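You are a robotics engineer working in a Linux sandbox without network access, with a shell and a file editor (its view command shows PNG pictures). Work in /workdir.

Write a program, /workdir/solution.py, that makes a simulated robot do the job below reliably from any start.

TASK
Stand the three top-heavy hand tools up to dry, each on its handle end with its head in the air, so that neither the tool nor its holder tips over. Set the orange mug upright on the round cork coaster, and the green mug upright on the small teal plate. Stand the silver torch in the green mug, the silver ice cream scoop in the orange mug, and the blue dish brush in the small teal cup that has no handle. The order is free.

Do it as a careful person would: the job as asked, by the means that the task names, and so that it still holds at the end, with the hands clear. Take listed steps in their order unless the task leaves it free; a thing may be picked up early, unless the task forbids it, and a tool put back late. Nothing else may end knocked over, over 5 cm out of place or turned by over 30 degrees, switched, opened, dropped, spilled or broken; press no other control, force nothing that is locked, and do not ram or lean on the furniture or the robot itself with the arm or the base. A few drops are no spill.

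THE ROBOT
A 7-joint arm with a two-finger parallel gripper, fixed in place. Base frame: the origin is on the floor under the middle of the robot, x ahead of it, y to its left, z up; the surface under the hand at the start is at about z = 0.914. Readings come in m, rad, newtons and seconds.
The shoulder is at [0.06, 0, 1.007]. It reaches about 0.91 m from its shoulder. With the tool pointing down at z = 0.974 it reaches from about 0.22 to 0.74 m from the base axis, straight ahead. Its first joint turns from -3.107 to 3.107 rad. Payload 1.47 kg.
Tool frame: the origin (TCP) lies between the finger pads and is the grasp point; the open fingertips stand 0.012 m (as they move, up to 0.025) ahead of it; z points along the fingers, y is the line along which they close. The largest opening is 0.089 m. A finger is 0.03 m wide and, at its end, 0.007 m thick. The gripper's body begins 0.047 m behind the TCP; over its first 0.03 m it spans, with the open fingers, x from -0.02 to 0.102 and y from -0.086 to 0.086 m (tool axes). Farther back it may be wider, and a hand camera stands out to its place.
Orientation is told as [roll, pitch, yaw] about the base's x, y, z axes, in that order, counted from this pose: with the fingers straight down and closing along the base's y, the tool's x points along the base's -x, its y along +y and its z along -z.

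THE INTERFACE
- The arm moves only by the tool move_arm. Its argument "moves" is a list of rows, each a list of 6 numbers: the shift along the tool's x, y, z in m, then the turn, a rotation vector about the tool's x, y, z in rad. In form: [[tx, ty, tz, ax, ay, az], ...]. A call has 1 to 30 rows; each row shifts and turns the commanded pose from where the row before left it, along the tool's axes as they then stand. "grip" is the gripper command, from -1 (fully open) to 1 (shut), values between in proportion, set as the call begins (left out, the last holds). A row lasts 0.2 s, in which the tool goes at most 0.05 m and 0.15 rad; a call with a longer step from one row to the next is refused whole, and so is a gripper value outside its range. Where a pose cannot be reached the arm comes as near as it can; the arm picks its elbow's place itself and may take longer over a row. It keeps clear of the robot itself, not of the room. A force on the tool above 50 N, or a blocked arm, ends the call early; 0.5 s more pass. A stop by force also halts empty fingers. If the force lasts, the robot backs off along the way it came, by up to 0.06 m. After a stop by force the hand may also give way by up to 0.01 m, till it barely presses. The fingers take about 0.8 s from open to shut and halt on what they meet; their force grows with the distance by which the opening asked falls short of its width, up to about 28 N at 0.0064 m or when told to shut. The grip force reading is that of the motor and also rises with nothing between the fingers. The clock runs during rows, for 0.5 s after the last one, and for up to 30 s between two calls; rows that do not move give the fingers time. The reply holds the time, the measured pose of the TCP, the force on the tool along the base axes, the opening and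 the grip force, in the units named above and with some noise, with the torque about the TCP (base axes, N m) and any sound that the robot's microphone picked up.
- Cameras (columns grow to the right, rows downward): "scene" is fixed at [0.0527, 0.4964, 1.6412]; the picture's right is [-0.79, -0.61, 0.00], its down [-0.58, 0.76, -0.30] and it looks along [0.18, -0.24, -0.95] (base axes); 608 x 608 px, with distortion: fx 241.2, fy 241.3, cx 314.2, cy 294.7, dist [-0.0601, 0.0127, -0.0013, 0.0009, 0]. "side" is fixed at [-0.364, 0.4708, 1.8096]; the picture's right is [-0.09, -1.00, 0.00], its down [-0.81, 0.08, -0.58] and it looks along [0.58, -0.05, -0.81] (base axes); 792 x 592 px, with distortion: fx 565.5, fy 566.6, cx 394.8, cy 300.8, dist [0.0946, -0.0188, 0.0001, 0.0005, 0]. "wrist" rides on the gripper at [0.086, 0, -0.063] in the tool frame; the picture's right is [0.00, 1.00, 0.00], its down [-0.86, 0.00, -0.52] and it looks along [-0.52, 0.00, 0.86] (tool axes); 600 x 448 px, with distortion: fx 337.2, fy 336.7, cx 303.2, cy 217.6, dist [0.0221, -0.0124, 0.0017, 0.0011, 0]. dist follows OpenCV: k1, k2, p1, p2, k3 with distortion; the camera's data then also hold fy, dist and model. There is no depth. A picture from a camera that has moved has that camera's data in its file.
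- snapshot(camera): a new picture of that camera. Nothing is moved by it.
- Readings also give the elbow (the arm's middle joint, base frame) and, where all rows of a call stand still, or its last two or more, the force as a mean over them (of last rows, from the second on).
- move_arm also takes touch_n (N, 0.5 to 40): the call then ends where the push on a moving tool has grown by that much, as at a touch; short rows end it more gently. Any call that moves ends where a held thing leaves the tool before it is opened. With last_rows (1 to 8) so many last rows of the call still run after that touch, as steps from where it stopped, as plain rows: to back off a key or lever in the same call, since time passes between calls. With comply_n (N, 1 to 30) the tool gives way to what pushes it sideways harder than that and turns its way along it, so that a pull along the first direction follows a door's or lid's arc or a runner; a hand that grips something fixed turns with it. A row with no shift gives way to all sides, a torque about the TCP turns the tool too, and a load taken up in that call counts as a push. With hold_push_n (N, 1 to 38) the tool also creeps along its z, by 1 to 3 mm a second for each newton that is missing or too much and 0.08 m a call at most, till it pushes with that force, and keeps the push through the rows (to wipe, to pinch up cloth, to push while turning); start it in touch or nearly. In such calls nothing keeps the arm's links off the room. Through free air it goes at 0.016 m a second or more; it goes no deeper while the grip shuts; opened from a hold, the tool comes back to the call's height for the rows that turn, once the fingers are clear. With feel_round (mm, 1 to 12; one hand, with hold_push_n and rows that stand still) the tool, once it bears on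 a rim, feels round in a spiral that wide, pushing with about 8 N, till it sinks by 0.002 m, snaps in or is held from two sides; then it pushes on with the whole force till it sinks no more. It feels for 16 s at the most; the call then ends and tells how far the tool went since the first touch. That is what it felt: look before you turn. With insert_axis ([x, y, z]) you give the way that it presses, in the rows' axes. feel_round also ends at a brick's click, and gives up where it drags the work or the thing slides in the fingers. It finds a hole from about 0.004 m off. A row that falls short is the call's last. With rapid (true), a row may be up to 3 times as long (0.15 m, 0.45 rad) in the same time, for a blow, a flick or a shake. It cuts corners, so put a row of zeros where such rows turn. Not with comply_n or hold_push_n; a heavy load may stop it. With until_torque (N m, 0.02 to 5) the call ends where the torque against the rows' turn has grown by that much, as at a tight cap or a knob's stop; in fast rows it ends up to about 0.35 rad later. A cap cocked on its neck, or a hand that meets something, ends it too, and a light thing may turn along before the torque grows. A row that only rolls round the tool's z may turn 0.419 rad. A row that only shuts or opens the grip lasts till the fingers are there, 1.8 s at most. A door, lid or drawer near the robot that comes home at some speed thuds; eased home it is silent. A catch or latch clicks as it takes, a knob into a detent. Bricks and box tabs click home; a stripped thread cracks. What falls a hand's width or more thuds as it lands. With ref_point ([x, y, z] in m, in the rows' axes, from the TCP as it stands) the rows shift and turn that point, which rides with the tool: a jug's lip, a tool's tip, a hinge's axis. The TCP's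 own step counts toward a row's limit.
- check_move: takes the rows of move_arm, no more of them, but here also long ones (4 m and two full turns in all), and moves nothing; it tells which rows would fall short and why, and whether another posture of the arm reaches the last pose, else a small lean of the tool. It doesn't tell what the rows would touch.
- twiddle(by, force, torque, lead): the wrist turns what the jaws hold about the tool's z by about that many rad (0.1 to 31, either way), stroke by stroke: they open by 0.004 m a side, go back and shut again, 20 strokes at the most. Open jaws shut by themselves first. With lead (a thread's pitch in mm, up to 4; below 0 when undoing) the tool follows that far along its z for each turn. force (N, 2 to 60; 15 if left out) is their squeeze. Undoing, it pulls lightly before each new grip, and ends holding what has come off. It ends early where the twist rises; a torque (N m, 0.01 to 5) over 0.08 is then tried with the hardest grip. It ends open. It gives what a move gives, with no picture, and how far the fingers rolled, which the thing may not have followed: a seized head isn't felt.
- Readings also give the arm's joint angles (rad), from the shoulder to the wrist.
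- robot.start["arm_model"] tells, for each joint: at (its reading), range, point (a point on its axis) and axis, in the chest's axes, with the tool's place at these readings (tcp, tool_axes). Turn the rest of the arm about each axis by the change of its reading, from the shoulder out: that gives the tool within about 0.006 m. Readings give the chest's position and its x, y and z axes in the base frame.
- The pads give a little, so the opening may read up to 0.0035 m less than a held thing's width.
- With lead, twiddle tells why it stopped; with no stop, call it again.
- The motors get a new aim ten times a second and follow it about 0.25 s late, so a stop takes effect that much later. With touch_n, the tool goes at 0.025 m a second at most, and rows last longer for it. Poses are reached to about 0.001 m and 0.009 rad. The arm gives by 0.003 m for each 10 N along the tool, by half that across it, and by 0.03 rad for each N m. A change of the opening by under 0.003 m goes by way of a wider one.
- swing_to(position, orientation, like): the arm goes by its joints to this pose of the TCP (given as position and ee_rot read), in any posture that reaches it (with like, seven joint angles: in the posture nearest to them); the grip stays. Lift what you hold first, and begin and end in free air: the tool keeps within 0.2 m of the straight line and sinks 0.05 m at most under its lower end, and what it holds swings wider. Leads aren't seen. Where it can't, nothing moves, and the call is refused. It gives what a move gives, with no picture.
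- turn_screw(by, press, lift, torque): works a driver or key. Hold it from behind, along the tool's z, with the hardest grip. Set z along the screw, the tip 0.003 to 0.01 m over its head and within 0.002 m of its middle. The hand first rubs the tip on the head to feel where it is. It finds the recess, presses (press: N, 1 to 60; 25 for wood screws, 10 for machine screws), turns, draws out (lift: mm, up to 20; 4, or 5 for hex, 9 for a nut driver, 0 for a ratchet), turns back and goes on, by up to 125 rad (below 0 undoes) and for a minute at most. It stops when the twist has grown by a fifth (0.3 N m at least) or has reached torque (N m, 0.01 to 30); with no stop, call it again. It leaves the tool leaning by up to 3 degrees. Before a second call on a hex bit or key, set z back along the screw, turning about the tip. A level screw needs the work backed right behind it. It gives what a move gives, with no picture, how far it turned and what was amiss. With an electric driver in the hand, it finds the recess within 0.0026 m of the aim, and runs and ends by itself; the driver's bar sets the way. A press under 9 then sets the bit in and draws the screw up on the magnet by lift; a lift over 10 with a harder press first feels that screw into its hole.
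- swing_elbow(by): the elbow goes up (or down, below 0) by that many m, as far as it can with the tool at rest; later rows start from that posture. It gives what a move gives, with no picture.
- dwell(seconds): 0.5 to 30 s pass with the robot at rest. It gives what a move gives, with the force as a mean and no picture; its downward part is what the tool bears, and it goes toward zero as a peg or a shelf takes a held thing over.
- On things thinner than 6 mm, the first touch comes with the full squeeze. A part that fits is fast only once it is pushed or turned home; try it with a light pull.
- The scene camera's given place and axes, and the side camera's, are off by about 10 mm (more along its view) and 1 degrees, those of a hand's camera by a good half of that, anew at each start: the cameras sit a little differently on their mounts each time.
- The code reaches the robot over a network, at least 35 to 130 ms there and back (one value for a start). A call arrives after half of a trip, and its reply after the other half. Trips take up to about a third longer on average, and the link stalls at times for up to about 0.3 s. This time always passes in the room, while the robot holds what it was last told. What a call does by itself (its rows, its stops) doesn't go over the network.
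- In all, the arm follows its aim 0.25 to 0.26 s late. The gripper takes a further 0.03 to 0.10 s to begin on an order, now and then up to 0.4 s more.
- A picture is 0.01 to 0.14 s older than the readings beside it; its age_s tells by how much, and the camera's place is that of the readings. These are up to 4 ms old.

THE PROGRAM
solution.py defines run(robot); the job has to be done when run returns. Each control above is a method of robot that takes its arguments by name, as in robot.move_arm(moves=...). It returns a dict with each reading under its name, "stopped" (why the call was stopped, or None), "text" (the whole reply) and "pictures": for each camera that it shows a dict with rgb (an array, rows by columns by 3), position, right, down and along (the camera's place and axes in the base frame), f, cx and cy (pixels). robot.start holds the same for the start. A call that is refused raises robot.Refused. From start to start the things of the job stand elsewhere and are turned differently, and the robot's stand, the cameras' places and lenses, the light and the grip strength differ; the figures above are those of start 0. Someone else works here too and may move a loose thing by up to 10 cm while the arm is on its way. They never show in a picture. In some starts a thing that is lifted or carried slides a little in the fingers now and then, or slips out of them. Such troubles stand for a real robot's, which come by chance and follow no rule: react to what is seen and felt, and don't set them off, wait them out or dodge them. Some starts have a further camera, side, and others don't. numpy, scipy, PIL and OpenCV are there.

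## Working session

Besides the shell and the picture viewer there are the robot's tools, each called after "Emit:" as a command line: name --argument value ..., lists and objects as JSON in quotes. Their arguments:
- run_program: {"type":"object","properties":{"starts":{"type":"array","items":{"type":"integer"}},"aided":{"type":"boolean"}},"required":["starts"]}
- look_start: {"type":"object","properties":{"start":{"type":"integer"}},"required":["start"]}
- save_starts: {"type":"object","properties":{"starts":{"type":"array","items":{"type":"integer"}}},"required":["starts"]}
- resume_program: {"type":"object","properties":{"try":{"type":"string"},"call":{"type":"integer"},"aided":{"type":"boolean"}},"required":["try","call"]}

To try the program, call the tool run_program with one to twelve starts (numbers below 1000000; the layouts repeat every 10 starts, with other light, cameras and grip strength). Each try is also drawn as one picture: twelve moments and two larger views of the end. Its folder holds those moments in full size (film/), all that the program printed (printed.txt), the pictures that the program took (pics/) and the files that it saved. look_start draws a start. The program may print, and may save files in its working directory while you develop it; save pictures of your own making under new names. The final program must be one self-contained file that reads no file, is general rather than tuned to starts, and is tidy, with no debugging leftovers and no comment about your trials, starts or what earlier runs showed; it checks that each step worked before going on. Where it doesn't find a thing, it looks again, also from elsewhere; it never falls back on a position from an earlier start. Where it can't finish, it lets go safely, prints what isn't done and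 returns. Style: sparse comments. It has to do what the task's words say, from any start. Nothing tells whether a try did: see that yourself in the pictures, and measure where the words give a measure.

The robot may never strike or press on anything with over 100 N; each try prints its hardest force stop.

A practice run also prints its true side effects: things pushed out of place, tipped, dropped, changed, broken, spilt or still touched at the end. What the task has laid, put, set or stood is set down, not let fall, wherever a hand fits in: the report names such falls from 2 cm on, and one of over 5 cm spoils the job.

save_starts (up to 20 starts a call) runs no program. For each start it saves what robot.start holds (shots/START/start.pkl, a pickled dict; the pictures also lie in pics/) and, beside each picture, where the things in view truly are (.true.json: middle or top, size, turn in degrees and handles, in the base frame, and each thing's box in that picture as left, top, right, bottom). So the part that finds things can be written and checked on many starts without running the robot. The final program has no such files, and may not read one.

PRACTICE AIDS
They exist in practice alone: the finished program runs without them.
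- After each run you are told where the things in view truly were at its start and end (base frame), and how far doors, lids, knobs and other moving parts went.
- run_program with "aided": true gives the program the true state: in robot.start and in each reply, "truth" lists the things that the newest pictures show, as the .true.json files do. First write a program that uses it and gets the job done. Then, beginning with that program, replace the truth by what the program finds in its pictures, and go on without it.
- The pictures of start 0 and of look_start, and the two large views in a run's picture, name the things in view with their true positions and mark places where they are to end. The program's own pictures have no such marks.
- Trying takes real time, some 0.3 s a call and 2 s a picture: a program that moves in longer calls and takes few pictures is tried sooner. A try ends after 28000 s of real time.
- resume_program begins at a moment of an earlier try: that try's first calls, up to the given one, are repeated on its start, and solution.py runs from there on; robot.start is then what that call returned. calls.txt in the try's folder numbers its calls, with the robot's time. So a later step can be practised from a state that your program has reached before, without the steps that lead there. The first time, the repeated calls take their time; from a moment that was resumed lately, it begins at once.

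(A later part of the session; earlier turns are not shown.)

```bash
cd /workdir; ls; cat mk.sh; wc -l src/*; cat src/10_base.py src/20_camera.py
```

```text
E.pkl
H.pkl
R1.pkl
ana.py
cam0.py
col.py
dev.py
dump.py
hooks.py
mk.sh
mont.py
pics
runs
shots
shp.py
shp2.py
solution.py
src
src_v1
start0
t1.py
t10.py
t11.py
t12.py
t2.py
t3.py
t4.py
t5.py
t6.py
t7.py
t8.py
t9.py
tri.py
v
#!/bin/bash
cd /workdir; if [ "$1" = final ]; then cat src/*.py > solution.py; else cat src/*.py hooks.py > solution.py; fi; python -c "import ast;ast.parse(open('solution.py').read())"; wc -l solution.py
  228 src/10_base.py
  222 src/20_camera.py
  407 src/30_finding.py
  307 src/40_plan.py
   53 src/50_arm.py
  288 src/60_job.py
 1505 total
"""Put two mugs on their mats and stand a torch, a scoop and a brush in their holders."""
import copy
import functools
import itertools
from dataclasses import dataclass, replace

import cv2
import numpy as np
from scipy.ndimage import gaussian_filter1d
from scipy.optimize import least_squares
from scipy.signal import correlate
from scipy.spatial import cKDTree
from scipy.spatial.transform import Rotation

TOP = 0.914
UP = np.array([0.0, 0.0, 1.0])
SHOULDER = np.array([0.06, 0.0, 1.007])
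FINGERS_DOWN = np.diag([-1.0, 1.0, -1.0])
WIDEST = 0.089
NOTHING = np.zeros((0, 4))

ORANGE, GREEN, CUP = "orange mug", "green mug", "teal cup"
COASTER, PLATE = "cork coaster", "teal plate"
TORCH, SCOOP, BRUSH = "torch", "ice cream scoop", "dish brush"
MUGS, VESSELS, TOOLS = (ORANGE, GREEN), (ORANGE, GREEN, CUP), (TORCH, SCOOP, BRUSH)
GOAL = {ORANGE: COASTER, GREEN: PLATE, BRUSH: CUP, SCOOP: ORANGE, TORCH: GREEN}


# ---------------------------------------------------------------- geometry

def wrap(angle):
    return (angle + np.pi) % (2 * np.pi) - np.pi


def toward(angle):
    return np.array([np.cos(angle), np.sin(angle), 0.0])


def azimuth(p):
    return np.arctan2(p[1] - SHOULDER[1], p[0] - SHOULDER[0])


def radius(p):
    return np.hypot(p[0] - SHOULDER[0], p[1] - SHOULDER[1])


def polar(angle, r, z):
    return np.r_[SHOULDER[:2] + r * toward(angle)[:2], z]


def apart(a, b):
    return np.hypot(a[0] - b[0], a[1] - b[1])


def distance(a, b):
    """How far apart two poses are, in m and in rad."""
    return np.linalg.norm((a - b)[:3, 3]), Rotation.from_matrix(a[:3, :3].T @ b[:3, :3]).magnitude()


def frame(p, yaw=0.0, rise=0.0, roll=0.0):
    """Pose at p whose x axis points along yaw and climbs by rise."""
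    T = np.eye(4)
    T[:3, :3] = Rotation.from_euler("xyz", [roll, -rise, yaw]).as_matrix()
    T[:3, 3] = p
    return T


def hand_pose(p, heading, tilt):
    """Tool pose with the camera on the side of heading and the fingers tilted that way."""
    return frame(p, heading, tilt, np.pi)


def heading_of(T):
    return np.arctan2(T[0, 1], -T[1, 1])


def tilt_of(T):
    return np.arctan2(T[:3, 2] @ toward(heading_of(T)), -T[2, 2])


def yaw_of(T):
    return np.arctan2(T[1, 0], T[0, 0])


def rise_of(T):
    return np.arcsin(T[2, 0])


def roll_of(T):
    return np.arctan2(T[2, 1], T[2, 2])


def shifted(T, by):
    T = T.copy()
    T[:3, 3] += by
    return T


def carry(T, points):
    return points @ T[:3, :3].T + T[:3, 3]


def carry_spheres(T, spheres):
    return np.c_[carry(T, spheres[:, :3]), spheres[:, 3]]


def unit(v):
    return v / (np.linalg.norm(v, axis=-1, keepdims=True) + 1e-9)


def ramp(x, low, high):
    return np.clip((x - low) / (high - low), 0, 1)


def disc(r, z, x=0.0):
    a = np.linspace(0, 2 * np.pi, 48, endpoint=False)
    return np.c_[x + r * np.cos(a), r * np.sin(a), np.full(48, z)]


def tube(*stations):
    """Circles round the x axis, each given as (x, radius) or (x, radius, z of its middle)."""
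    return np.vstack([disc(r, x)[:, ::-1] + [0, 0, sum(z)] for x, r, *z in stations])


def box(xs, ys, zs):
    return np.array(list(itertools.product(xs, ys, zs)), float)


def beads(*stations, step=0.008):
    """Spheres (x, y, z, radius) strung along a line through the stations."""
    rows = np.array(stations, float)
    return np.vstack([np.linspace(a, b, int(np.linalg.norm((b - a)[:3]) / step) + 2)
                      for a, b in zip(rows, rows[1:])])


def fingertip(width):
    """How far the tips stand ahead of the TCP at this opening."""
    return 0.055 * np.sqrt(1 - ((width / 2 - 0.009) / 0.055) ** 2) - 0.030


# ---------------------------------------------------------------- the things

@dataclass(frozen=True)
class Shape:
    """Tools have their origin at the handle end and x toward the head; the rest stand on theirs."""
    colour: str
    height: float          # of the outline seen from above
    spheres: np.ndarray
    parts: tuple = ()      # convex pieces
    hollows: tuple = ()    # loops with the colour outside them or, on metal, darkness inside
    grooves: tuple = ()    # dark circles round the axis
    radius: float = 0.0
    floor: float = 0.0     # height of the face that carries another thing
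    rolls: tuple = (0.0,)  # the ways in which a tool can lie


def hoops(*stations, thickness=0.008):
    """Spheres round the z axis, each hoop given as (outer radius, height)."""
    centres = np.vstack([disc(r - thickness, z)[::1 if r > 0.045 else 3] for r, z in stations])
    return np.c_[centres, np.full(len(centres), thickness)]


def mug_shape(colour):
    wall = hoops(*[(0.04, z) for z in np.linspace(0.008, 0.087, 6)])
    return Shape(colour, 0.095, np.vstack([wall, HANDLE]), hollows=(disc(0.0365, 0.094),), radius=0.04, floor=0.006)


MUG_BODY = np.vstack([disc(0.04, 0), disc(0.04, 0.095)])
HANDLE = beads((0.04, 0, 0.078, 0.006), (0.071, 0, 0.074, 0.007), (0.071, 0, 0.03, 0.007), (0.04, 0, 0.022, 0.006))
BOWL = np.vstack([disc(0.024 * np.cos(a), 0.007 - 0.024 * np.sin(a), 0.166) for a in np.linspace(0, 1.5, 8)])
SHAPES = {
    ORANGE: mug_shape("orange"),
    GREEN: mug_shape("green"),
    CUP: Shape("teal", 0.075, hoops(*[(0.032, z) for z in np.linspace(0.008, 0.067, 5)]),
               (np.vstack([disc(0.026, 0), disc(0.0312, 0.074)]),), radius=0.032, floor=0.004),
    PLATE: Shape("teal", 0.023, hoops((0.1, 0.015), (0.085, 0.01), (0.06, -0.003), (0.035, -0.003)),
                 (disc(0.1, 0.023),), radius=0.1, floor=0.005),
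    COASTER: Shape("cork", 0.007, hoops((0.048, 0.003), (0.03, 0.003), thickness=0.004),
                   (disc(0.0475, 0.005),), radius=0.048, floor=0.007),
    TORCH: Shape("metal", 0.02,
                 beads((0.012, 0, 0, 0.0155), (0.1, 0, 0, 0.0155), (0.13, 0, 0, 0.022), (0.149, 0, 0, 0.0225)),
                 (tube((0, 0.0135), (0.003, 0.015), (0.108, 0.015)),
                  tube((0.106, 0.015), (0.128, 0.022), (0.165, 0.022), (0.167, 0.0205))),
                 hollows=(tube((0.167, 0.0195))[::-1],),
                 grooves=tuple(tube((x, 0.022)) for x in (0.135, 0.141, 0.147))),
    SCOOP: Shape("metal", 0.017,
                 np.vstack([beads((0.012, 0, 0, 0.0125), (0.065, 0, 0, 0.0125), (0.1, 0, 0, 0.009), (0.14, 0, 0, 0.009)),
                            np.c_[disc(0.012, -0.005, 0.166)[::6], np.full(8, 0.012)]]),
                 (tube((0, 0.003), (0.004, 0.009), (0.012, 0.0125), (0.05, 0.013), (0.07, 0.0122), (0.095, 0.009)),
                  tube((0.09, 0.009), (0.118, 0.008)), tube((0.114, 0.008), (0.146, 0.009)), BOWL),
                 hollows=(disc(0.0225, 0.007, 0.166),), rolls=(0.0, np.pi)),
    BRUSH: Shape("brush", 0.016,
                 beads((0.006, 0, 0, 0.007), (0.07, 0, 0.003, 0.007), (0.112, 0, 0.011, 0.007),
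                       (0.126, 0, 0.007, 0.014), (0.158, 0, 0.007, 0.0145)),
                 (tube((0, 0.007), (0.072, 0.007, 0.003)), tube((0.068, 0.007, 0.003), (0.12, 0.007, 0.012)),
                  np.vstack([box((0.116, 0.17), (-0.011, 0.011), (0.01, 0.017)),
                             box((0.119, 0.167), (-0.014, 0.014), (0.01, 0.017)),
                             box((0.119, 0.167), (-0.011, 0.011), (0.007, 0.02))]),
                  box((0.121, 0.165), (-0.0115, 0.0115), (-0.007, 0.008))),
                 rolls=(0.0, np.pi, 1.45, -1.45)),
}


def middle_of(name, T):
    return carry(T, np.array([0.09 if name in TOOLS else 0.0, 0, 0]))


def spheres_of(poses):
    return np.vstack([NOTHING] + [carry_spheres(T, SHAPES[name].spheres) for name, T in poses.items()])


def without(poses, *names):
    return {name: T for name, T in poses.items() if name not in names}


def resting(name, p, yaw=0.0, roll=0.0, under=NOTHING):
    """How a thing rests with its middle over p: on the counter, or if a tool also on the spheres under it."""
    if name not in TOOLS:
        return frame([p[0], p[1], TOP], yaw)
    own = SHAPES[name].spheres - [0.09, 0, 0, 0]
    level = carry_spheres(frame([p[0], p[1], 0], yaw, 0, roll), own)
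    off, touch = np.linalg.norm(level[:, None, :2] - under[:, :2], axis=2), own[:, 3:] + under[:, 3]
    borne = (under[:, 2] + np.sqrt(np.abs(touch ** 2 - off ** 2))) * (off < touch - 0.005)
    needed = np.maximum(borne.max(1, initial=0), TOP + own[:, 3]) - level[:, 2]
    rises = np.linspace(-0.5, 0.5, 201)
    heights = (needed - rises[:, None] * own[:, 0]).max(1)
    k = (heights + 0.015 * rises).argmin()
    return frame([p[0], p[1], heights[k]], yaw, rises[k], roll) @ frame([-0.09, 0, 0])


# ---------------------------------------------------------------- pictures

def plane_grid(centre, half, step, z):
    ticks = np.arange(-round(half / step), round(half / step) + 1) * step
    x, y = np.meshgrid(centre[0] + ticks, centre[1] + ticks)
    return np.dstack([x, y, np.full(x.shape, z)])


def lookup(image, uv):
    uv = uv.astype(np.float32)
    return cv2.remap(image, uv[..., 0], uv[..., 1], cv2.INTER_LINEAR)


def blur(image, sigma):
    return cv2.GaussianBlur(image, (0, 0), sigma)


def square(n):
    return np.ones((n, n), np.uint8)


def finger_parts(width):
    half, tip = width / 2, fingertip(width)
    finger = (box((-0.014, 0.014), (half, half + 0.007), (tip - 0.05, tip)),
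              box((-0.016, 0.016), (half, half + 0.014), (tip - 0.05, tip - 0.018)),
              np.vstack([box((-0.018, 0.018), (half + 0.006, half + 0.026), (tip - 0.046,)),
                         box((-0.02, 0.02), (max(half - 0.02, 0), half + 0.042), (tip - 0.075,))]))
    return [part * [1, side, 1] for part in finger for side in (1, -1)]


class View:
    """A picture of the wrist camera with the hand's pose and opening."""

    def __init__(self, picture, hand, width):
        self.rgb = np.ascontiguousarray(picture["rgb"][..., :3])
        self.size = self.rgb.shape[:2]
        self.hand, self.width = hand, width
        self.K = np.array([[picture["f"], 0, picture["cx"]],
                           [0, picture.get("fy", picture["f"]), picture["cy"]], [0, 0, 1.0]])
        self.dist = np.array(picture.get("dist", np.zeros(5)), float)
        axes = np.stack([picture["right"], picture["down"], picture["along"]], 1)
        self.given = np.array(picture["position"], float), Rotation.from_matrix(axes).as_matrix()
        self.layers = {}
        self.remount(np.zeros(6))

    def remount(self, error):
        p, R = self.given
        self.p, self.R = p + R @ error[:3], R @ Rotation.from_rotvec(error[3:]).as_matrix()
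        self.clear = self.whole = cv2.erode(np.ones(self.size, np.float32), square(7), borderValue=0)
        self.clear = self.behind([carry(self.hand, part) for part in finger_parts(self.width)], 3).clear

    def behind(self, parts, pixels=6):
        """This view with what the convex parts cover marked as not clear."""
        view = copy.copy(self)
        view.clear = self.clear.copy()
        for part in parts:
            hull = cv2.convexHull(self.project(part).astype(np.int32))
            cv2.fillConvexPoly(view.clear, hull, 0)
            cv2.polylines(view.clear, [hull], True, 0, 2 * pixels)
        return view

    def project(self, points):
        c = (points - self.p) @ self.R
        x, y = (c[..., i] / np.maximum(c[..., 2], 1e-3) for i in (0, 1))
        k1, k2, p1, p2, k3 = self.dist
        r = np.minimum(x * x + y * y, 3.5)
        gain = 1 + r * (k1 + r * (k2 + r * k3))
        u = x * gain + 2 * p1 * x * y + p2 * (r + 2 * x * x) * (r < 3.5)
        v = y * gain + 2 * p2 * x * y + p1 * (r + 2 * y * y) * (r < 3.5)
        return np.clip(np.stack([u, v], -1) * self.K.diagonal()[:2] + self.K[:2, 2], -3000, 3000)

    def rays(self, uv):
        xy = cv2.undistortPoints(np.array(uv, float).reshape(-1, 1, 2), self.K, self.dist)[:, 0]
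        return np.c_[xy, np.ones(len(xy))]

    def hit(self, rays, z=TOP):
        d = rays @ self.R.T
        return self.p + d * ((z - self.p[2]) / np.minimum(d[:, 2], -0.05))[:, None]

    def middle(self):
        return self.hit(np.array([[0.0, 0.0, 1.0]]))[0]

    def sample(self, name, points):
        return lookup(self.layer(name), self.project(points))

    def shows(self, points):
        return lookup(self.clear, self.project(points))

    def layer(self, name):
        if name not in self.layers:
            self.layers[name] = LAYERS[name](self).astype(np.float32)
        return self.layers[name]


def balanced(view):
    """Colours divided by that of the counter."""
    pixels = view.rgb[::4, ::4].reshape(-1, 3).astype(float)
    high = pixels.max(1)
    pale = (high >= np.percentile(high, 45)) & (high < 248) & (np.ptp(pixels, axis=1) < 0.25 * high)
    return view.rgb / np.maximum(np.median(pixels[pale], 0) if pale.sum() > 200 else 180.0, 40.0)


def tone(view):
    """Hue in degrees, saturation and brightness."""
    colour = blur(view.layer("balanced"), 0.7)
    log = np.log(colour + 0.08)
    a, b = log[..., 0] - log[..., 1], log[..., 2] - log[..., 1]
    return np.dstack([np.degrees(np.arctan2(b, a)) % 360, np.hypot(a, b), colour.mean(2)])


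def tinted(hues, saturations, darkest):
    def layer(view):
        hue, saturation, value = cv2.split(view.layer("tone"))
        return (ramp(hue, hues[0] - 5, hues[0]) * ramp(hue, hues[1] + 5, hues[1])
                * ramp(saturation, *saturations) * ramp(value, 0.6 * darkest, darkest))
    return layer


def shade(view):
    return np.log(view.layer("balanced").mean(2) + 0.1)


def smooth(view):
    return blur(np.log(view.layer("balanced") + 0.15), 1.0)


def cork(view):
    log = np.log(blur(view.layer("balanced"), 1.3) + 0.08)
    a, b = log[..., 0] - log[..., 1], log[..., 2] - log[..., 1]
    grain = blur(np.abs(view.layer("shade") - cv2.medianBlur(view.layer("shade"), 5)), 2.5)
    return (ramp(a - b, 0.09, 0.2) * ramp(a - b, 0.6, 0.45) * ramp(a + b, -0.16, -0.08) * ramp(a + b, 0.12, 0.06)
            * ramp(log[..., 1], -1.3, -0.9) * ramp(grain, 0.006, 0.018))


def detail(view):
    """Fine changes of brightness, in which soft shadows hardly show."""
    return blur(view.layer("shade"), 0.8) - 0.9 * blur(view.layer("shade"), 2.5)


def slope(view):
    return np.dstack([cv2.Sobel(view.layer("detail"), -1, 1, 0), cv2.Sobel(view.layer("detail"), -1, 0, 1)]) / 8


def grey(view):
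    """Without colour and not amid darkness."""
    coloured = cv2.dilate(ramp(blur(view.layer("tone")[..., 1], 1), 0.15, 0.3), square(5))
    return (1 - coloured) * ramp(blur(view.layer("bare"), 10), 0.15, 0.5)


def bare(view):
    """Pale, even and without colour, like the counter."""
    _, saturation, value = (cv2.medianBlur(c, 5) for c in cv2.split(view.layer("tone")))
    return ramp(saturation, 0.16, 0.1) * ramp(value, 0.3, 0.45)


def specks(view):
    plain = cv2.medianBlur(view.rgb, 11).astype(np.float32)
    level = plain.mean(2)
    even = (level > 70) & (np.ptp(plain, axis=2) < 0.25 * level)
    even &= cv2.morphologyEx(level, cv2.MORPH_GRADIENT, square(7)) < 14
    even = cv2.erode(even.astype(np.uint8), square(5), borderValue=0)
    fine = blur(view.layer("shade"), 0.7)
    return np.dstack([np.clip(blur(fine, 3) - fine, -0.15, 0.15) * even, even])


def brush(view):
    return np.maximum(view.layer("blue"), view.layer("yellow"))


LAYERS = {
    "balanced": balanced, "tone": tone, "shade": shade, "smooth": smooth, "slope": slope, "specks": specks,
    "bare": bare, "grey": grey, "detail": detail, "cork": cork, "brush": brush,
    "orange": tinted((303, 340), (0.18, 0.45), 0.15),
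    "green": tinted((205, 245), (0.06, 0.2), 0.1),
    "teal": tinted((171, 192), (0.08, 0.4), 0.05),
    "blue": tinted((150, 168), (0.08, 0.28), 0.3),
    "yellow": tinted((255, 285), (0.1, 0.28), 0.3),
}


def speck_pairs(a, b, reach):
    """Rays of two views that meet the same specks of the counter."""
    step, n, r = 0.001, 24, round(reach / 0.001)
    if apart(a.middle(), b.middle()) > 0.4:
        return None
    grid = plane_grid((a.middle() + b.middle()) / 2, 0.28, step, TOP)
    A, B = a.sample("specks", grid), b.sample("specks", grid)
    pairs = []
    for i, j in itertools.product(range(n + r, len(grid) - n - r, 40), repeat=2):
        patch = np.s_[i - n:i + n + 1, j - n:j + n + 1]
        if min(A[patch][..., 1].mean(), B[patch][..., 1].mean()) < 0.85:
            continue
        around = B[i - n - r:i + n + r + 1, j - n - r:j + n + r + 1, 0]
        match = cv2.matchTemplate(around.copy(), A[patch][..., 0].copy(), cv2.TM_CCOEFF_NORMED)
        y, x = np.unravel_index(match.argmax(), match.shape)
        if match[y, x] > 0.5 and 0 < min(x, y) and max(x, y) < 2 * r:
            fine = [0.5 * (lo - hi) / (lo - 2 * mid + hi - 1e-9)
                    for lo, mid, hi in (match[y, x - 1:x + 2], match[y - 1:y + 2, x])]
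            pairs.append((grid[i, j], grid[i, j] + step * np.array([x - r + fine[0], y - r + fine[1], 0])))
    if len(pairs) < 4:
        return None
    pairs = np.array(pairs)
    return a, b, a.rays(a.project(pairs[:, 0])), b.rays(b.project(pairs[:, 1]))


def calibrate(views):
    """The wrist camera's error on its mount, from the counter seen in overlapping pictures."""
    error = np.zeros(6)

    def misfit(e):
        for view in views:
            view.remount(e)
        gaps = [(a.hit(ra) - b.hit(rb))[:, :2].ravel() / 0.0004 for a, b, ra, rb in matched]
        return np.concatenate(gaps + [e[:3] / 0.01, e[3:] / 0.02])

    for reach, loss in ((0.03, "soft_l1"), (0.006, "cauchy")):
        matched = [m for a, b in itertools.combinations(views, 2) if (m := speck_pairs(a, b, reach))]
        error = least_squares(misfit, error, loss=loss, x_scale=0.01).x
        misfit(error)
    return error
```

```bash
cd /workdir; cat src/30_finding.py
```

```text
# ---------------------------------------------------------------- finding things

CONTOUR, HOLLOW, GROOVE = range(3)
CELL = 0.003
BARREL = ("bare", box(np.linspace(0.01, 0.13, 12), np.linspace(-0.02, 0.02, 5), (0,)))
LEANING = {TORCH: (0.024, 0.47), SCOOP: (0.03, 0.61), BRUSH: (0.019, 0.57)}
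CORES = {TORCH: BARREL, SCOOP: BARREL, COASTER: ("cork", np.vstack([disc(0.015, 0.007), disc(0.03, 0.007)]))}


@dataclass
class Sighting:
    pose: np.ndarray
    match: float           # how well the visible outline lies on edges of the right kind, 0 to 1
    seen: float            # share of the outline that is visible
    edges: tuple = ()      # mean strength of the visible edges of each kind

    @property
    def merit(self):
        return self.match * min(self.seen + 0.15, 1)


def silhouettes(view, parts, T):
    """Each convex part's outline as a loop of points in the room."""
    placed = [carry(T, part) for part in parts]
    return [p[cv2.convexHull(view.project(p).astype(np.float32), returnPoints=False)[:, 0]] for p in placed]


def covered(view, loops, uv, grow=0.0):
    """Which picture points lie inside any of the loops."""
    result = np.zeros(uv.shape[:-1], bool)
    for loop in loops:
        corners = view.project(loop)
        sides = np.roll(corners, -1, 0) - corners
        inward = sides[:, ::-1] * [-1, 1] / (np.linalg.norm(sides, axis=1, keepdims=True) + 1e-9)
        result |= (uv @ inward.T - (corners * inward).sum(1) > -grow).all(-1)
    return result


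def solids(poses):
    """The convex parts of these things in the room."""
    return [carry(T, part) for name, T in poses.items() for part in SHAPES[name].parts or (MUG_BODY, HANDLE[:, :3])]


def trace(view, loop):
    """Evenly spaced points on a loop, and its outward normals in the picture."""
    closed = np.vstack([loop, loop[:1]])
    sides = np.diff(view.project(closed), axis=0)
    length = np.r_[0, np.cumsum(np.linalg.norm(sides, axis=1))]
    at = np.linspace(0, length[-1], int(np.clip(length[-1] / 4, 12, 120)), endpoint=False)
    normals = sides[np.searchsorted(length[:-1], at, "right") - 1][:, ::-1] * [1, -1] + 1e-9
    return (np.stack([np.interp(at, length, closed[:, k]) for k in range(3)], 1),
            normals / np.linalg.norm(normals, axis=1, keepdims=True))


def outline(view, shape, T):
    """Points on a thing's edges, their normals in the picture and their kinds."""
    hulls, pieces = silhouettes(view, shape.parts, T), []
    for hull in hulls:
        p, n = trace(view, hull)
        keep = ~covered(view, [other for other in hulls if other is not hull], view.project(p), 0.5)
        pieces.append((p[keep], n[keep], CONTOUR))
    for loop in shape.hollows:
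        p = carry(T, loop)
        if unit(np.cross(p[1] - p[0], p[2] - p[1]) * 1e6) @ unit(view.p - p.mean(0)) > 0.3 or not hulls:
            pieces.append((*trace(view, silhouettes(view, [loop], T)[0]), HOLLOW))
    for loop in shape.grooves:
        p = carry(T, loop)
        across = (view.project(np.roll(p, 1, 0)) - view.project(np.roll(p, -1, 0)))[:, ::-1] * [1, -1] + 1e-9
        facing = (p - p.mean(0)) @ (view.p - p.mean(0))
        keep = facing > 0.4 * facing.max()
        pieces.append((p[keep], across[keep] / np.linalg.norm(across[keep], axis=1, keepdims=True), GROOVE))
    points, normals, kinds = zip(*pieces)
    return np.vstack(points), np.vstack(normals), np.repeat(kinds, [len(p) for p in points])


def edge_profiles(view, colour, at, normals, kinds):
    """How much each picture point looks like an edge of its kind, 0 to 1."""
    n = normals[:, None]

    def soft(x, half):
        return np.maximum(x, 0) / (np.abs(x) + half)

    def beside(name, pixels):
        return lookup(view.layer(name), at + pixels * n)

    if colour != "metal":
        reach = np.where(kinds == HOLLOW, -1, 1)[:, None, None] * (2.5 if colour == "cork" else 1.5)
        return np.clip(beside(colour, -reach) - beside(colour, reach), 0, 1)
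    slopes = beside("slope", 0)
    across, along = (slopes * n).sum(-1), (slopes * n[..., ::-1] * [1, -1]).sum(-1)
    inner, outer = beside("shade", -1.8), beside("shade", 1.8)
    return np.choose(kinds[:, None], [soft(np.abs(across) - np.abs(along), 0.01) * np.where(across < 0, 1, 0.4),
                                      soft(outer - inner, 0.15),
                                      soft(np.minimum(inner, outer) - beside("shade", 0), 0.03)])


def nudge(pivot, change):
    """The motion by change (shift and turn) in the axes of pivot."""
    M = np.eye(4)
    M[:3, :3], M[:3, 3] = Rotation.from_rotvec(change[3:]).as_matrix(), change[:3]
    return pivot @ M @ np.linalg.inv(pivot)


def edge_rates(view, points, normals, pivot, ways):
    """By how many pixels each point moves along its normal for each way of moving about pivot."""
    uv = view.project(points)
    return 100 * np.stack([((view.project(carry(nudge(pivot, way / 100), points)) - uv) * normals).sum(1)
                           for way in ways], 1)


def fit_outline(view, shape, T, pivot, spans):
    """Move T within spans (shifts and turns about pivot) till the outline lies on the picture's edges."""
    ways = np.diag(spans)[np.flatnonzero(spans)]
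    count = 15 if len(ways) > 2 else 41
    ticks = np.array(list(itertools.product(np.linspace(-1, 1, count), repeat=len(ways))), np.float32)
    for scale in (1, 0.45, 0.1):
        points, normals, kinds = outline(view, shape, T)
        rates = scale * edge_rates(view, points, normals, pivot, ways).astype(np.float32)
        reach = int(min(np.abs(rates).sum(1).max(), 150)) + 3
        at = view.project(points)[:, None] + normals[:, None] * np.arange(-2 * reach, 2 * reach + 1)[:, None] / 2
        visible = lookup(view.clear, at)
        edges = edge_profiles(view, shape.colour, at, normals, kinds) * visible
        edges = gaussian_filter1d(edges, np.clip(2.5 * np.abs(rates).mean() / count, 1, 12), axis=1)
        index = np.clip(2 * (rates @ ticks.T + reach) + 0.5, 0, 4 * reach).astype(np.int32)
        weights = np.array([1, 0.4, 0.5])[kinds] / np.bincount(kinds)[kinds]
        best = (weights @ np.take_along_axis(edges, index, 1) - 0.001 * (ticks ** 2).sum(1)).argmax()
        T = nudge(pivot, scale * ticks[best] @ ways) @ T
    rows = np.arange(len(points))
    shown, found = visible[rows, index[:, best]] > 0.5, edges[rows, index[:, best]]
    strengths = [found[shown & (kinds == k)].sum() / max((shown & (kinds == k)).sum(), 8) for k in range(3)]
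    contour, hollow, groove = strengths
    if shape.colour != "metal":
        match = ramp(found[shown], 0, 0.55).sum() / max(shown.sum(), 1)
    elif shape.grooves:
        match = ramp(contour, 0.2, 0.45) * ramp(groove, 0.15, 0.5)
    else:
        match = ramp(contour, 0.3, 0.6) * (ramp(hollow, 0.1, 0.45) if HOLLOW in kinds else 0.9)
    return Sighting(T, float(match), float(shown.mean()), strengths)


def snap(view, shape, start, pivot, play, change):
    """Draw a thing near the camera onto the sharp edges about it; change counts in units of play."""
    for sigma in (8, 6, 4, 3, 2, 1.5, 1.5):
        points, normals, kinds = outline(view, shape, nudge(pivot, change * play) @ start)
        rates = edge_rates(view, points, normals, pivot, np.diag(play))
        steps, n = np.linspace(-2.5, 2.5, 41) * sigma, normals[:, None]
        at = view.project(points)[:, None] + n * steps[:, None]
        across, along = (np.abs(lookup(view.layer("smooth"), at + d) - lookup(view.layer("smooth"), at - d)).max(-1)
                         for d in (n, n[..., ::-1] * [1, -1]))
        edges, shown = np.maximum(across - along, 0), lookup(view.whole, at)
        edges *= shown / (edges + 0.08)
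        pulls = edges ** 2 * np.exp(-0.5 * (steps / sigma) ** 2) + 1e-9
        worth = np.where(kinds == HOLLOW, 2, 1)
        weights = worth * pulls.sum(1) / (pulls.sum(1) + 0.5) / (2 * sigma ** 2)
        change = change + 1.3 * np.linalg.solve(rates.T * weights @ rates + np.eye(6),
                                                rates.T * weights @ (pulls @ steps / pulls.sum(1)) - change)
    strength = np.average((edges * np.exp(-0.5 * (steps / 2.5) ** 2)).max(1), weights=worth * shown[:, 20] + 1e-9)
    return Sighting(nudge(pivot, change * play) @ start, strength - 0.01 * change @ change, shown[:, 20].mean())


def in_hand(view, name, T):
    """Where a held tool is, if it may have slid or turned in the fingers since it was at T."""
    pinch = view.hand.copy()
    pinch[:3, 3] = T[:3, 3] + T[:3, 0] * ((pinch - T)[:3, 3] @ T[:3, 0])
    play = np.array([0.008, 0.002, 0.008, 0.1, 0.15, 0.03])
    return max((snap(view, SHAPES[name], T, pinch, play, np.array([x, 0, z, 0, turn, 0]))
                for x, z, turn in itertools.product((0, -1), (0, 1), (0, 1, -1))), key=lambda s: s.match)


def coarse(image):
    """A millimetre map averaged over cells of CELL."""
    k = round(CELL / 0.001)
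    n = len(image) // k
    return image[:n * k, :n * k].reshape(n, k, n, k).mean((1, 3))


def directions(image):
    """Edges as complex numbers of length up to 1 at twice their angle, so that their sign drops out."""
    g = (cv2.Sobel(image, -1, 1, 0) + 1j * cv2.Sobel(image, -1, 0, 1)) / 8
    return g * g / (np.abs(g) ** 2 + 0.012 ** 2)


@functools.lru_cache(None)
def template(name, yaw):
    """What a thing looks like from above: its edge directions if of metal, else where its colour is and is not."""
    shape, T = SHAPES[name], frame(np.zeros(3), yaw)
    n = 3 * int(((shape.radius or 0.1) + 0.02) / CELL) + 1
    drawing = np.zeros((2 * n + 1, 2 * n + 1), np.uint8)

    def corners(part):
        xy = (carry(T, part) - middle_of(name, T))[:, :2] * 1000 + n
        return cv2.convexHull(np.rint(xy * 16).astype(np.int32))

    for part in shape.parts:
        cv2.fillConvexPoly(drawing, corners(part), 1, shift=4)
    if shape.colour == "metal":
        cv2.polylines(drawing, [corners(mark) for mark in shape.hollows + shape.grooves], True, 0, 2, shift=4)
        edges = directions(0.1 * blur(drawing.astype(np.float32), 1.2))
        return (coarse(edges / np.abs(edges).sum()) * 9).astype(np.complex64)
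    if name in MUGS:
        r = np.hypot(*np.mgrid[-n:n + 1, -n:n + 1]) / 1000
        drawing, beside = np.abs(r - 0.0385) < 0.002, np.abs(r - 0.029) < 0.004
    else:
        beside = np.abs(cv2.distanceTransform(1 - drawing, cv2.DIST_L2, 3) - 9) < 6
    return (coarse(drawing / drawing.sum() - 0.8 * beside / beside.sum()) * 9).astype(np.float32)


def guesses(view, name, allowed):
    """Places and turns at which the view, spread out flat, looks like the thing."""
    shape = SHAPES[name]
    grid = plane_grid(view.middle(), 0.46, CELL, TOP + shape.height)
    uv = view.project(grid).astype(np.float32)
    fine = cv2.resize(uv, None, fx=3, fy=3)
    if shape.colour == "metal":
        flat = coarse(directions(lookup(view.layer("detail"), fine))) * lookup(view.layer("grey"), uv)
    else:
        flat = coarse(lookup(view.layer(shape.colour), fine))
    flat = flat * lookup(view.clear, uv)
    if np.abs(flat).sum() * CELL ** 2 < 0.0004:
        return
    yaws = np.linspace(0, 2 * np.pi, 60, endpoint=False) if name in TOOLS else np.zeros(1)
    scores = np.stack([correlate(flat, template(name, yaw), "same", "fft").real for yaw in yaws])
    scores *= (np.linalg.norm(grid - view.middle(), axis=2) < 0.36) & allowed(grid)
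    least = max(0.5 * scores.max(), 0.1)
    for _ in range(4):
        k, i, j = np.unravel_index(scores.argmax(), scores.shape)
        if scores[k, i, j] < least:
            return
        yield grid[i, j], yaws[k]
        scores[np.abs(wrap(yaws - yaws[k])) < 0.5] *= np.linalg.norm(grid - grid[i, j], axis=2) > 0.03


def bristles(view, T):
    """How well the head of the brush shows blue and yellow where it should."""
    ring = np.array([[0, 0.02], [0.014, 0.0135], [-0.014, 0.0135], [0.0115, 0], [-0.0115, 0], [0, -0.007]])
    points = carry(T, np.stack([np.c_[np.full(6, x), ring] for x in (0.13, 0.143, 0.156)]))
    facing = ramp((unit(points - points.mean(1, keepdims=True)) * unit(view.p - points)).sum(-1), 0.45, 0.8)
    blue = view.sample("blue", points)
    return np.average(np.where(ring[:, 1] > 0.01, blue, 1 - blue), weights=facing * view.shows(points) + 1e-6)


def settle(view, name, T):
    """Fit a thing that rests on a level face, starting from pose T."""
    spans = [0.012, 0.009, 0, 0, 0, 0.12] if name in TOOLS else [0.03, 0.03, 0, 0, 0, 0]
    sighting = fit_outline(view, SHAPES[name], T, frame(middle_of(name, T), yaw_of(T)), spans)
    if name in CORES:
        layer, points = CORES[name]
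        points = carry(sighting.pose, points)[None]
        sighting.match *= ramp(np.average(view.sample(layer, points), weights=view.shows(points) + 1e-6), 0.3, 0.65)
    if name == BRUSH:
        sighting.match *= 0.5 + 0.5 * ramp(bristles(view, sighting.pose), 0.2, 0.8)
    return sighting


def sightings(view, name, allowed, under):
    """The thing fitted at each likely place, in each way that it can lie there."""
    for p, yaw in guesses(view, name, allowed):
        first = settle(view, name, resting(name, p, yaw))
        yield first
        if name in TOOLS and first.edges[CONTOUR] > 0.25:
            p, yaw = middle_of(name, first.pose), yaw_of(first.pose)
            ways = [resting(name, p, yaw, roll, spheres) for spheres in (NOTHING, under) for roll in SHAPES[name].rolls]
            yield from (settle(view, name, T) for i, T in enumerate(ways)
                        if i and not any(np.allclose(T, other) for other in ways[:i]))


def leaning(view, name, holder):
    """The tool fitted as it leans in its holder, every way round; half of it is hidden there."""
    if apart(holder[:3, 3], view.middle()) > 0.25:
        return
    foot, lean = LEANING[name]
    floor = holder[:3, 3] + (SHAPES[GOAL[name]].floor + 0.005) * UP
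    for heading, roll in itertools.product(np.arange(12) * np.pi / 6, SHAPES[name].rolls):
        T = frame(floor - foot * toward(heading), heading, np.pi / 2 - lean, roll)
        sighting = fit_outline(view, SHAPES[name], T, frame(floor, heading), [0, 0, 0.006, 0, 0.08, 0.27])
        yield replace(sighting, seen=2 * sighting.seen)


def handle_yaw(views, name, T):
    """The turn of a mug that puts its handle where the views show its colour."""
    shape, yaws = SHAPES[name], np.linspace(-np.pi, np.pi, 120, endpoint=False)
    handles = np.stack([carry(frame(T[:3, 3], yaw), HANDLE[:, :3]) for yaw in yaws])
    votes = np.zeros(len(yaws))
    for view in views:
        body = silhouettes(view, [MUG_BODY], T)
        free = ~covered(view, body, view.project(handles), 3) * view.shows(handles)
        votes += (free * (view.sample(shape.colour, handles) - 0.4)).sum(1)
    return yaws[gaussian_filter1d(votes, 1, mode="wrap").argmax()]


def counter_edge(views):
    """Direction and distance from the shoulder of the line at which the bare counter begins."""
    grid = plane_grid(SHOULDER, 0.7, 0.005, TOP)
    seen = [view.shows(grid) for view in views]
    evidence = sum(s * (2 * view.sample("bare", grid) - 1) for s, view in zip(seen, views)) / np.maximum(sum(seen), 1)
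    normals, steps = np.linspace(-2, 2, 161), []
    for normal in normals:
        depth = np.clip((grid - SHOULDER) @ toward(normal) / 0.005, 0, 101).astype(int)
        profile = np.bincount(depth.ravel(), evidence.ravel(), 102)[1:-1]
        steps.append(np.correlate(profile, np.repeat([-1, 1], 6), "valid"))
    i, j = np.unravel_index(np.argmax(steps), np.shape(steps))
    return normals[i], (j + 7) * 0.005


def standing_clutter(views, poses, edge):
    """Spheres at the back of the counter through which no view sees bare counter."""
    grid = plane_grid(SHOULDER, 1.0, 0.025, TOP)
    standing = (grid - SHOULDER) @ toward(edge[0]) - edge[1] > 0.28
    things = [carry(T, SHAPES[name].spheres[:, :3]) for name, T in poses.items()]
    loops = [silhouettes(view, things, np.eye(4)) for view in views]
    spheres = []
    for height in np.arange(0, 0.34, 0.03):
        points, blocked = grid + height * UP, np.zeros(standing.shape, bool)
        for view, known in zip(views, loops):
            seen = (view.shows(points) > 0.9) & ~covered(view, known, view.project(points), 14)
            bare = view.sample("bare", points) > 0.5
            blocked |= seen & ~bare
            standing &= ~(seen & bare)
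        if height == 0:
            standing &= blocked
        spheres.append(points[standing])
    centres = np.vstack(spheres)
    return np.c_[centres, np.full(len(centres), 0.015)]


def free_ground(views, poses, edge):
    """A map in cells of 5 mm of the distance to the counter's edge, the sink or clutter."""
    grid = plane_grid(SHOULDER, 1.0, 0.005, TOP)
    votes = sum(view.behind(solids(poses), 10).shows(grid) * (2 * view.sample("bare", grid) - 1) for view in views)
    taken = cKDTree(spheres_of(poses)[:, :2]).query(grid[..., :2], distance_upper_bound=0.05)[0] < 0.05
    free = ((votes > 0) | taken & (votes > -0.5)) & ((grid - SHOULDER) @ toward(edge[0]) > edge[1])
    free = cv2.morphologyEx(cv2.medianBlur(free.astype(np.uint8), 7), cv2.MORPH_CLOSE, square(5))
    _, labels, sizes, _ = cv2.connectedComponentsWithStats(cv2.morphologyEx(free, cv2.MORPH_OPEN, square(9)))
    main = labels == sizes[1:, cv2.CC_STAT_AREA].argmax() + 1
    return 0.005 * cv2.distanceTransform(main.astype(np.uint8), cv2.DIST_L2, 3)


LIKELY, SURE = 0.5, 0.75
ON_MAT = {ORANGE: 0.011, GREEN: 0.018}


def stands(name, T):
    return name in TOOLS and rise_of(T) > 0.8


class Scene:
    """What is known of the counter and the things on it."""

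    def __init__(self):
        self.poses, self.lost = {}, set(SHAPES)
        self.clutter, self.ground = NOTHING, np.ones((401, 401), np.float32)

    def room(self, points):
        """How far the points are from the counter's edge, the sink or clutter."""
        cells = np.clip(np.rint((points[..., :2] - SHOULDER[:2] + 1) / 0.005), 0, 400).astype(int)
        return self.ground[cells[..., 1], cells[..., 0]]

    def done(self, name):
        if name in self.lost or GOAL[name] in self.lost:
            return False
        off = apart(self.poses[name][:3, 3], self.poses[GOAL[name]][:3, 3])
        return off < ON_MAT[name] if name in MUGS else stands(name, self.poses[name]) and off < 0.045

    def floor_for(self, p):
        for mat in (COASTER, PLATE):
            if mat in self.poses and apart(p, self.poses[mat][:3, 3]) < 0.45 * SHAPES[mat].radius + 0.01:
                return TOP + SHAPES[mat].floor
        return TOP

    def candidates(self, view, name, wanted):
        """Sightings of a thing: first where it was, and if that is in doubt all over the view."""
        others = without(self.poses, name, *self.lost)
        cover = {n: T for n, T in others.items() if stands(n, T) or name not in VESSELS and n not in (COASTER, PLATE)}
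        view = view.behind(solids(cover), 3)
        old = self.poses.get(name)
        if old is not None and not stands(name, old):
            yield (again := settle(view, name, old))
            if again.merit > SURE:
                return
        under = spheres_of({n: T for n, T in others.items() if n not in VESSELS and not stands(n, T)})
        yield from sightings(view, name, lambda points: self.room(points) > 0, under)
        if wanted and name in TOOLS and GOAL[name] in others:
            yield from leaning(view, name, others[GOAL[name]])

    def spot(self, views, name, least, wanted=False):
        """Place a thing by its best sighting in the views; returns whether that is good enough."""
        found = [(s, view) for view in views for s in self.candidates(view, name, wanted) if s.merit > least]
        if not found:
            return False
        best, view = max(found, key=lambda f: f[0].merit - 0.2 * apart(f[1].p, middle_of(name, f[0].pose)))
        T = best.pose
        if name in MUGS:
            rim = view.rays(view.project(carry(T, SHAPES[name].height * UP)))
            p = view.hit(rim, self.floor_for(T[:3, 3]) + SHAPES[name].height)[0] - SHAPES[name].height * UP
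            T = frame(p, handle_yaw(views, name, frame(p)))
        self.poses[name] = T
        self.lost.discard(name)
        return True

    def take_in(self, view, wanted, held=None):
        """Update the things that the view shows; returns whether the wanted one is among them."""
        for name, T in without(self.poses, wanted, held).items():
            if not stands(name, T) and apart(middle_of(name, T), view.middle()) < 0.35:
                self.spot([view], name, SURE)
        return self.spot([view], wanted, LIKELY, True)
```

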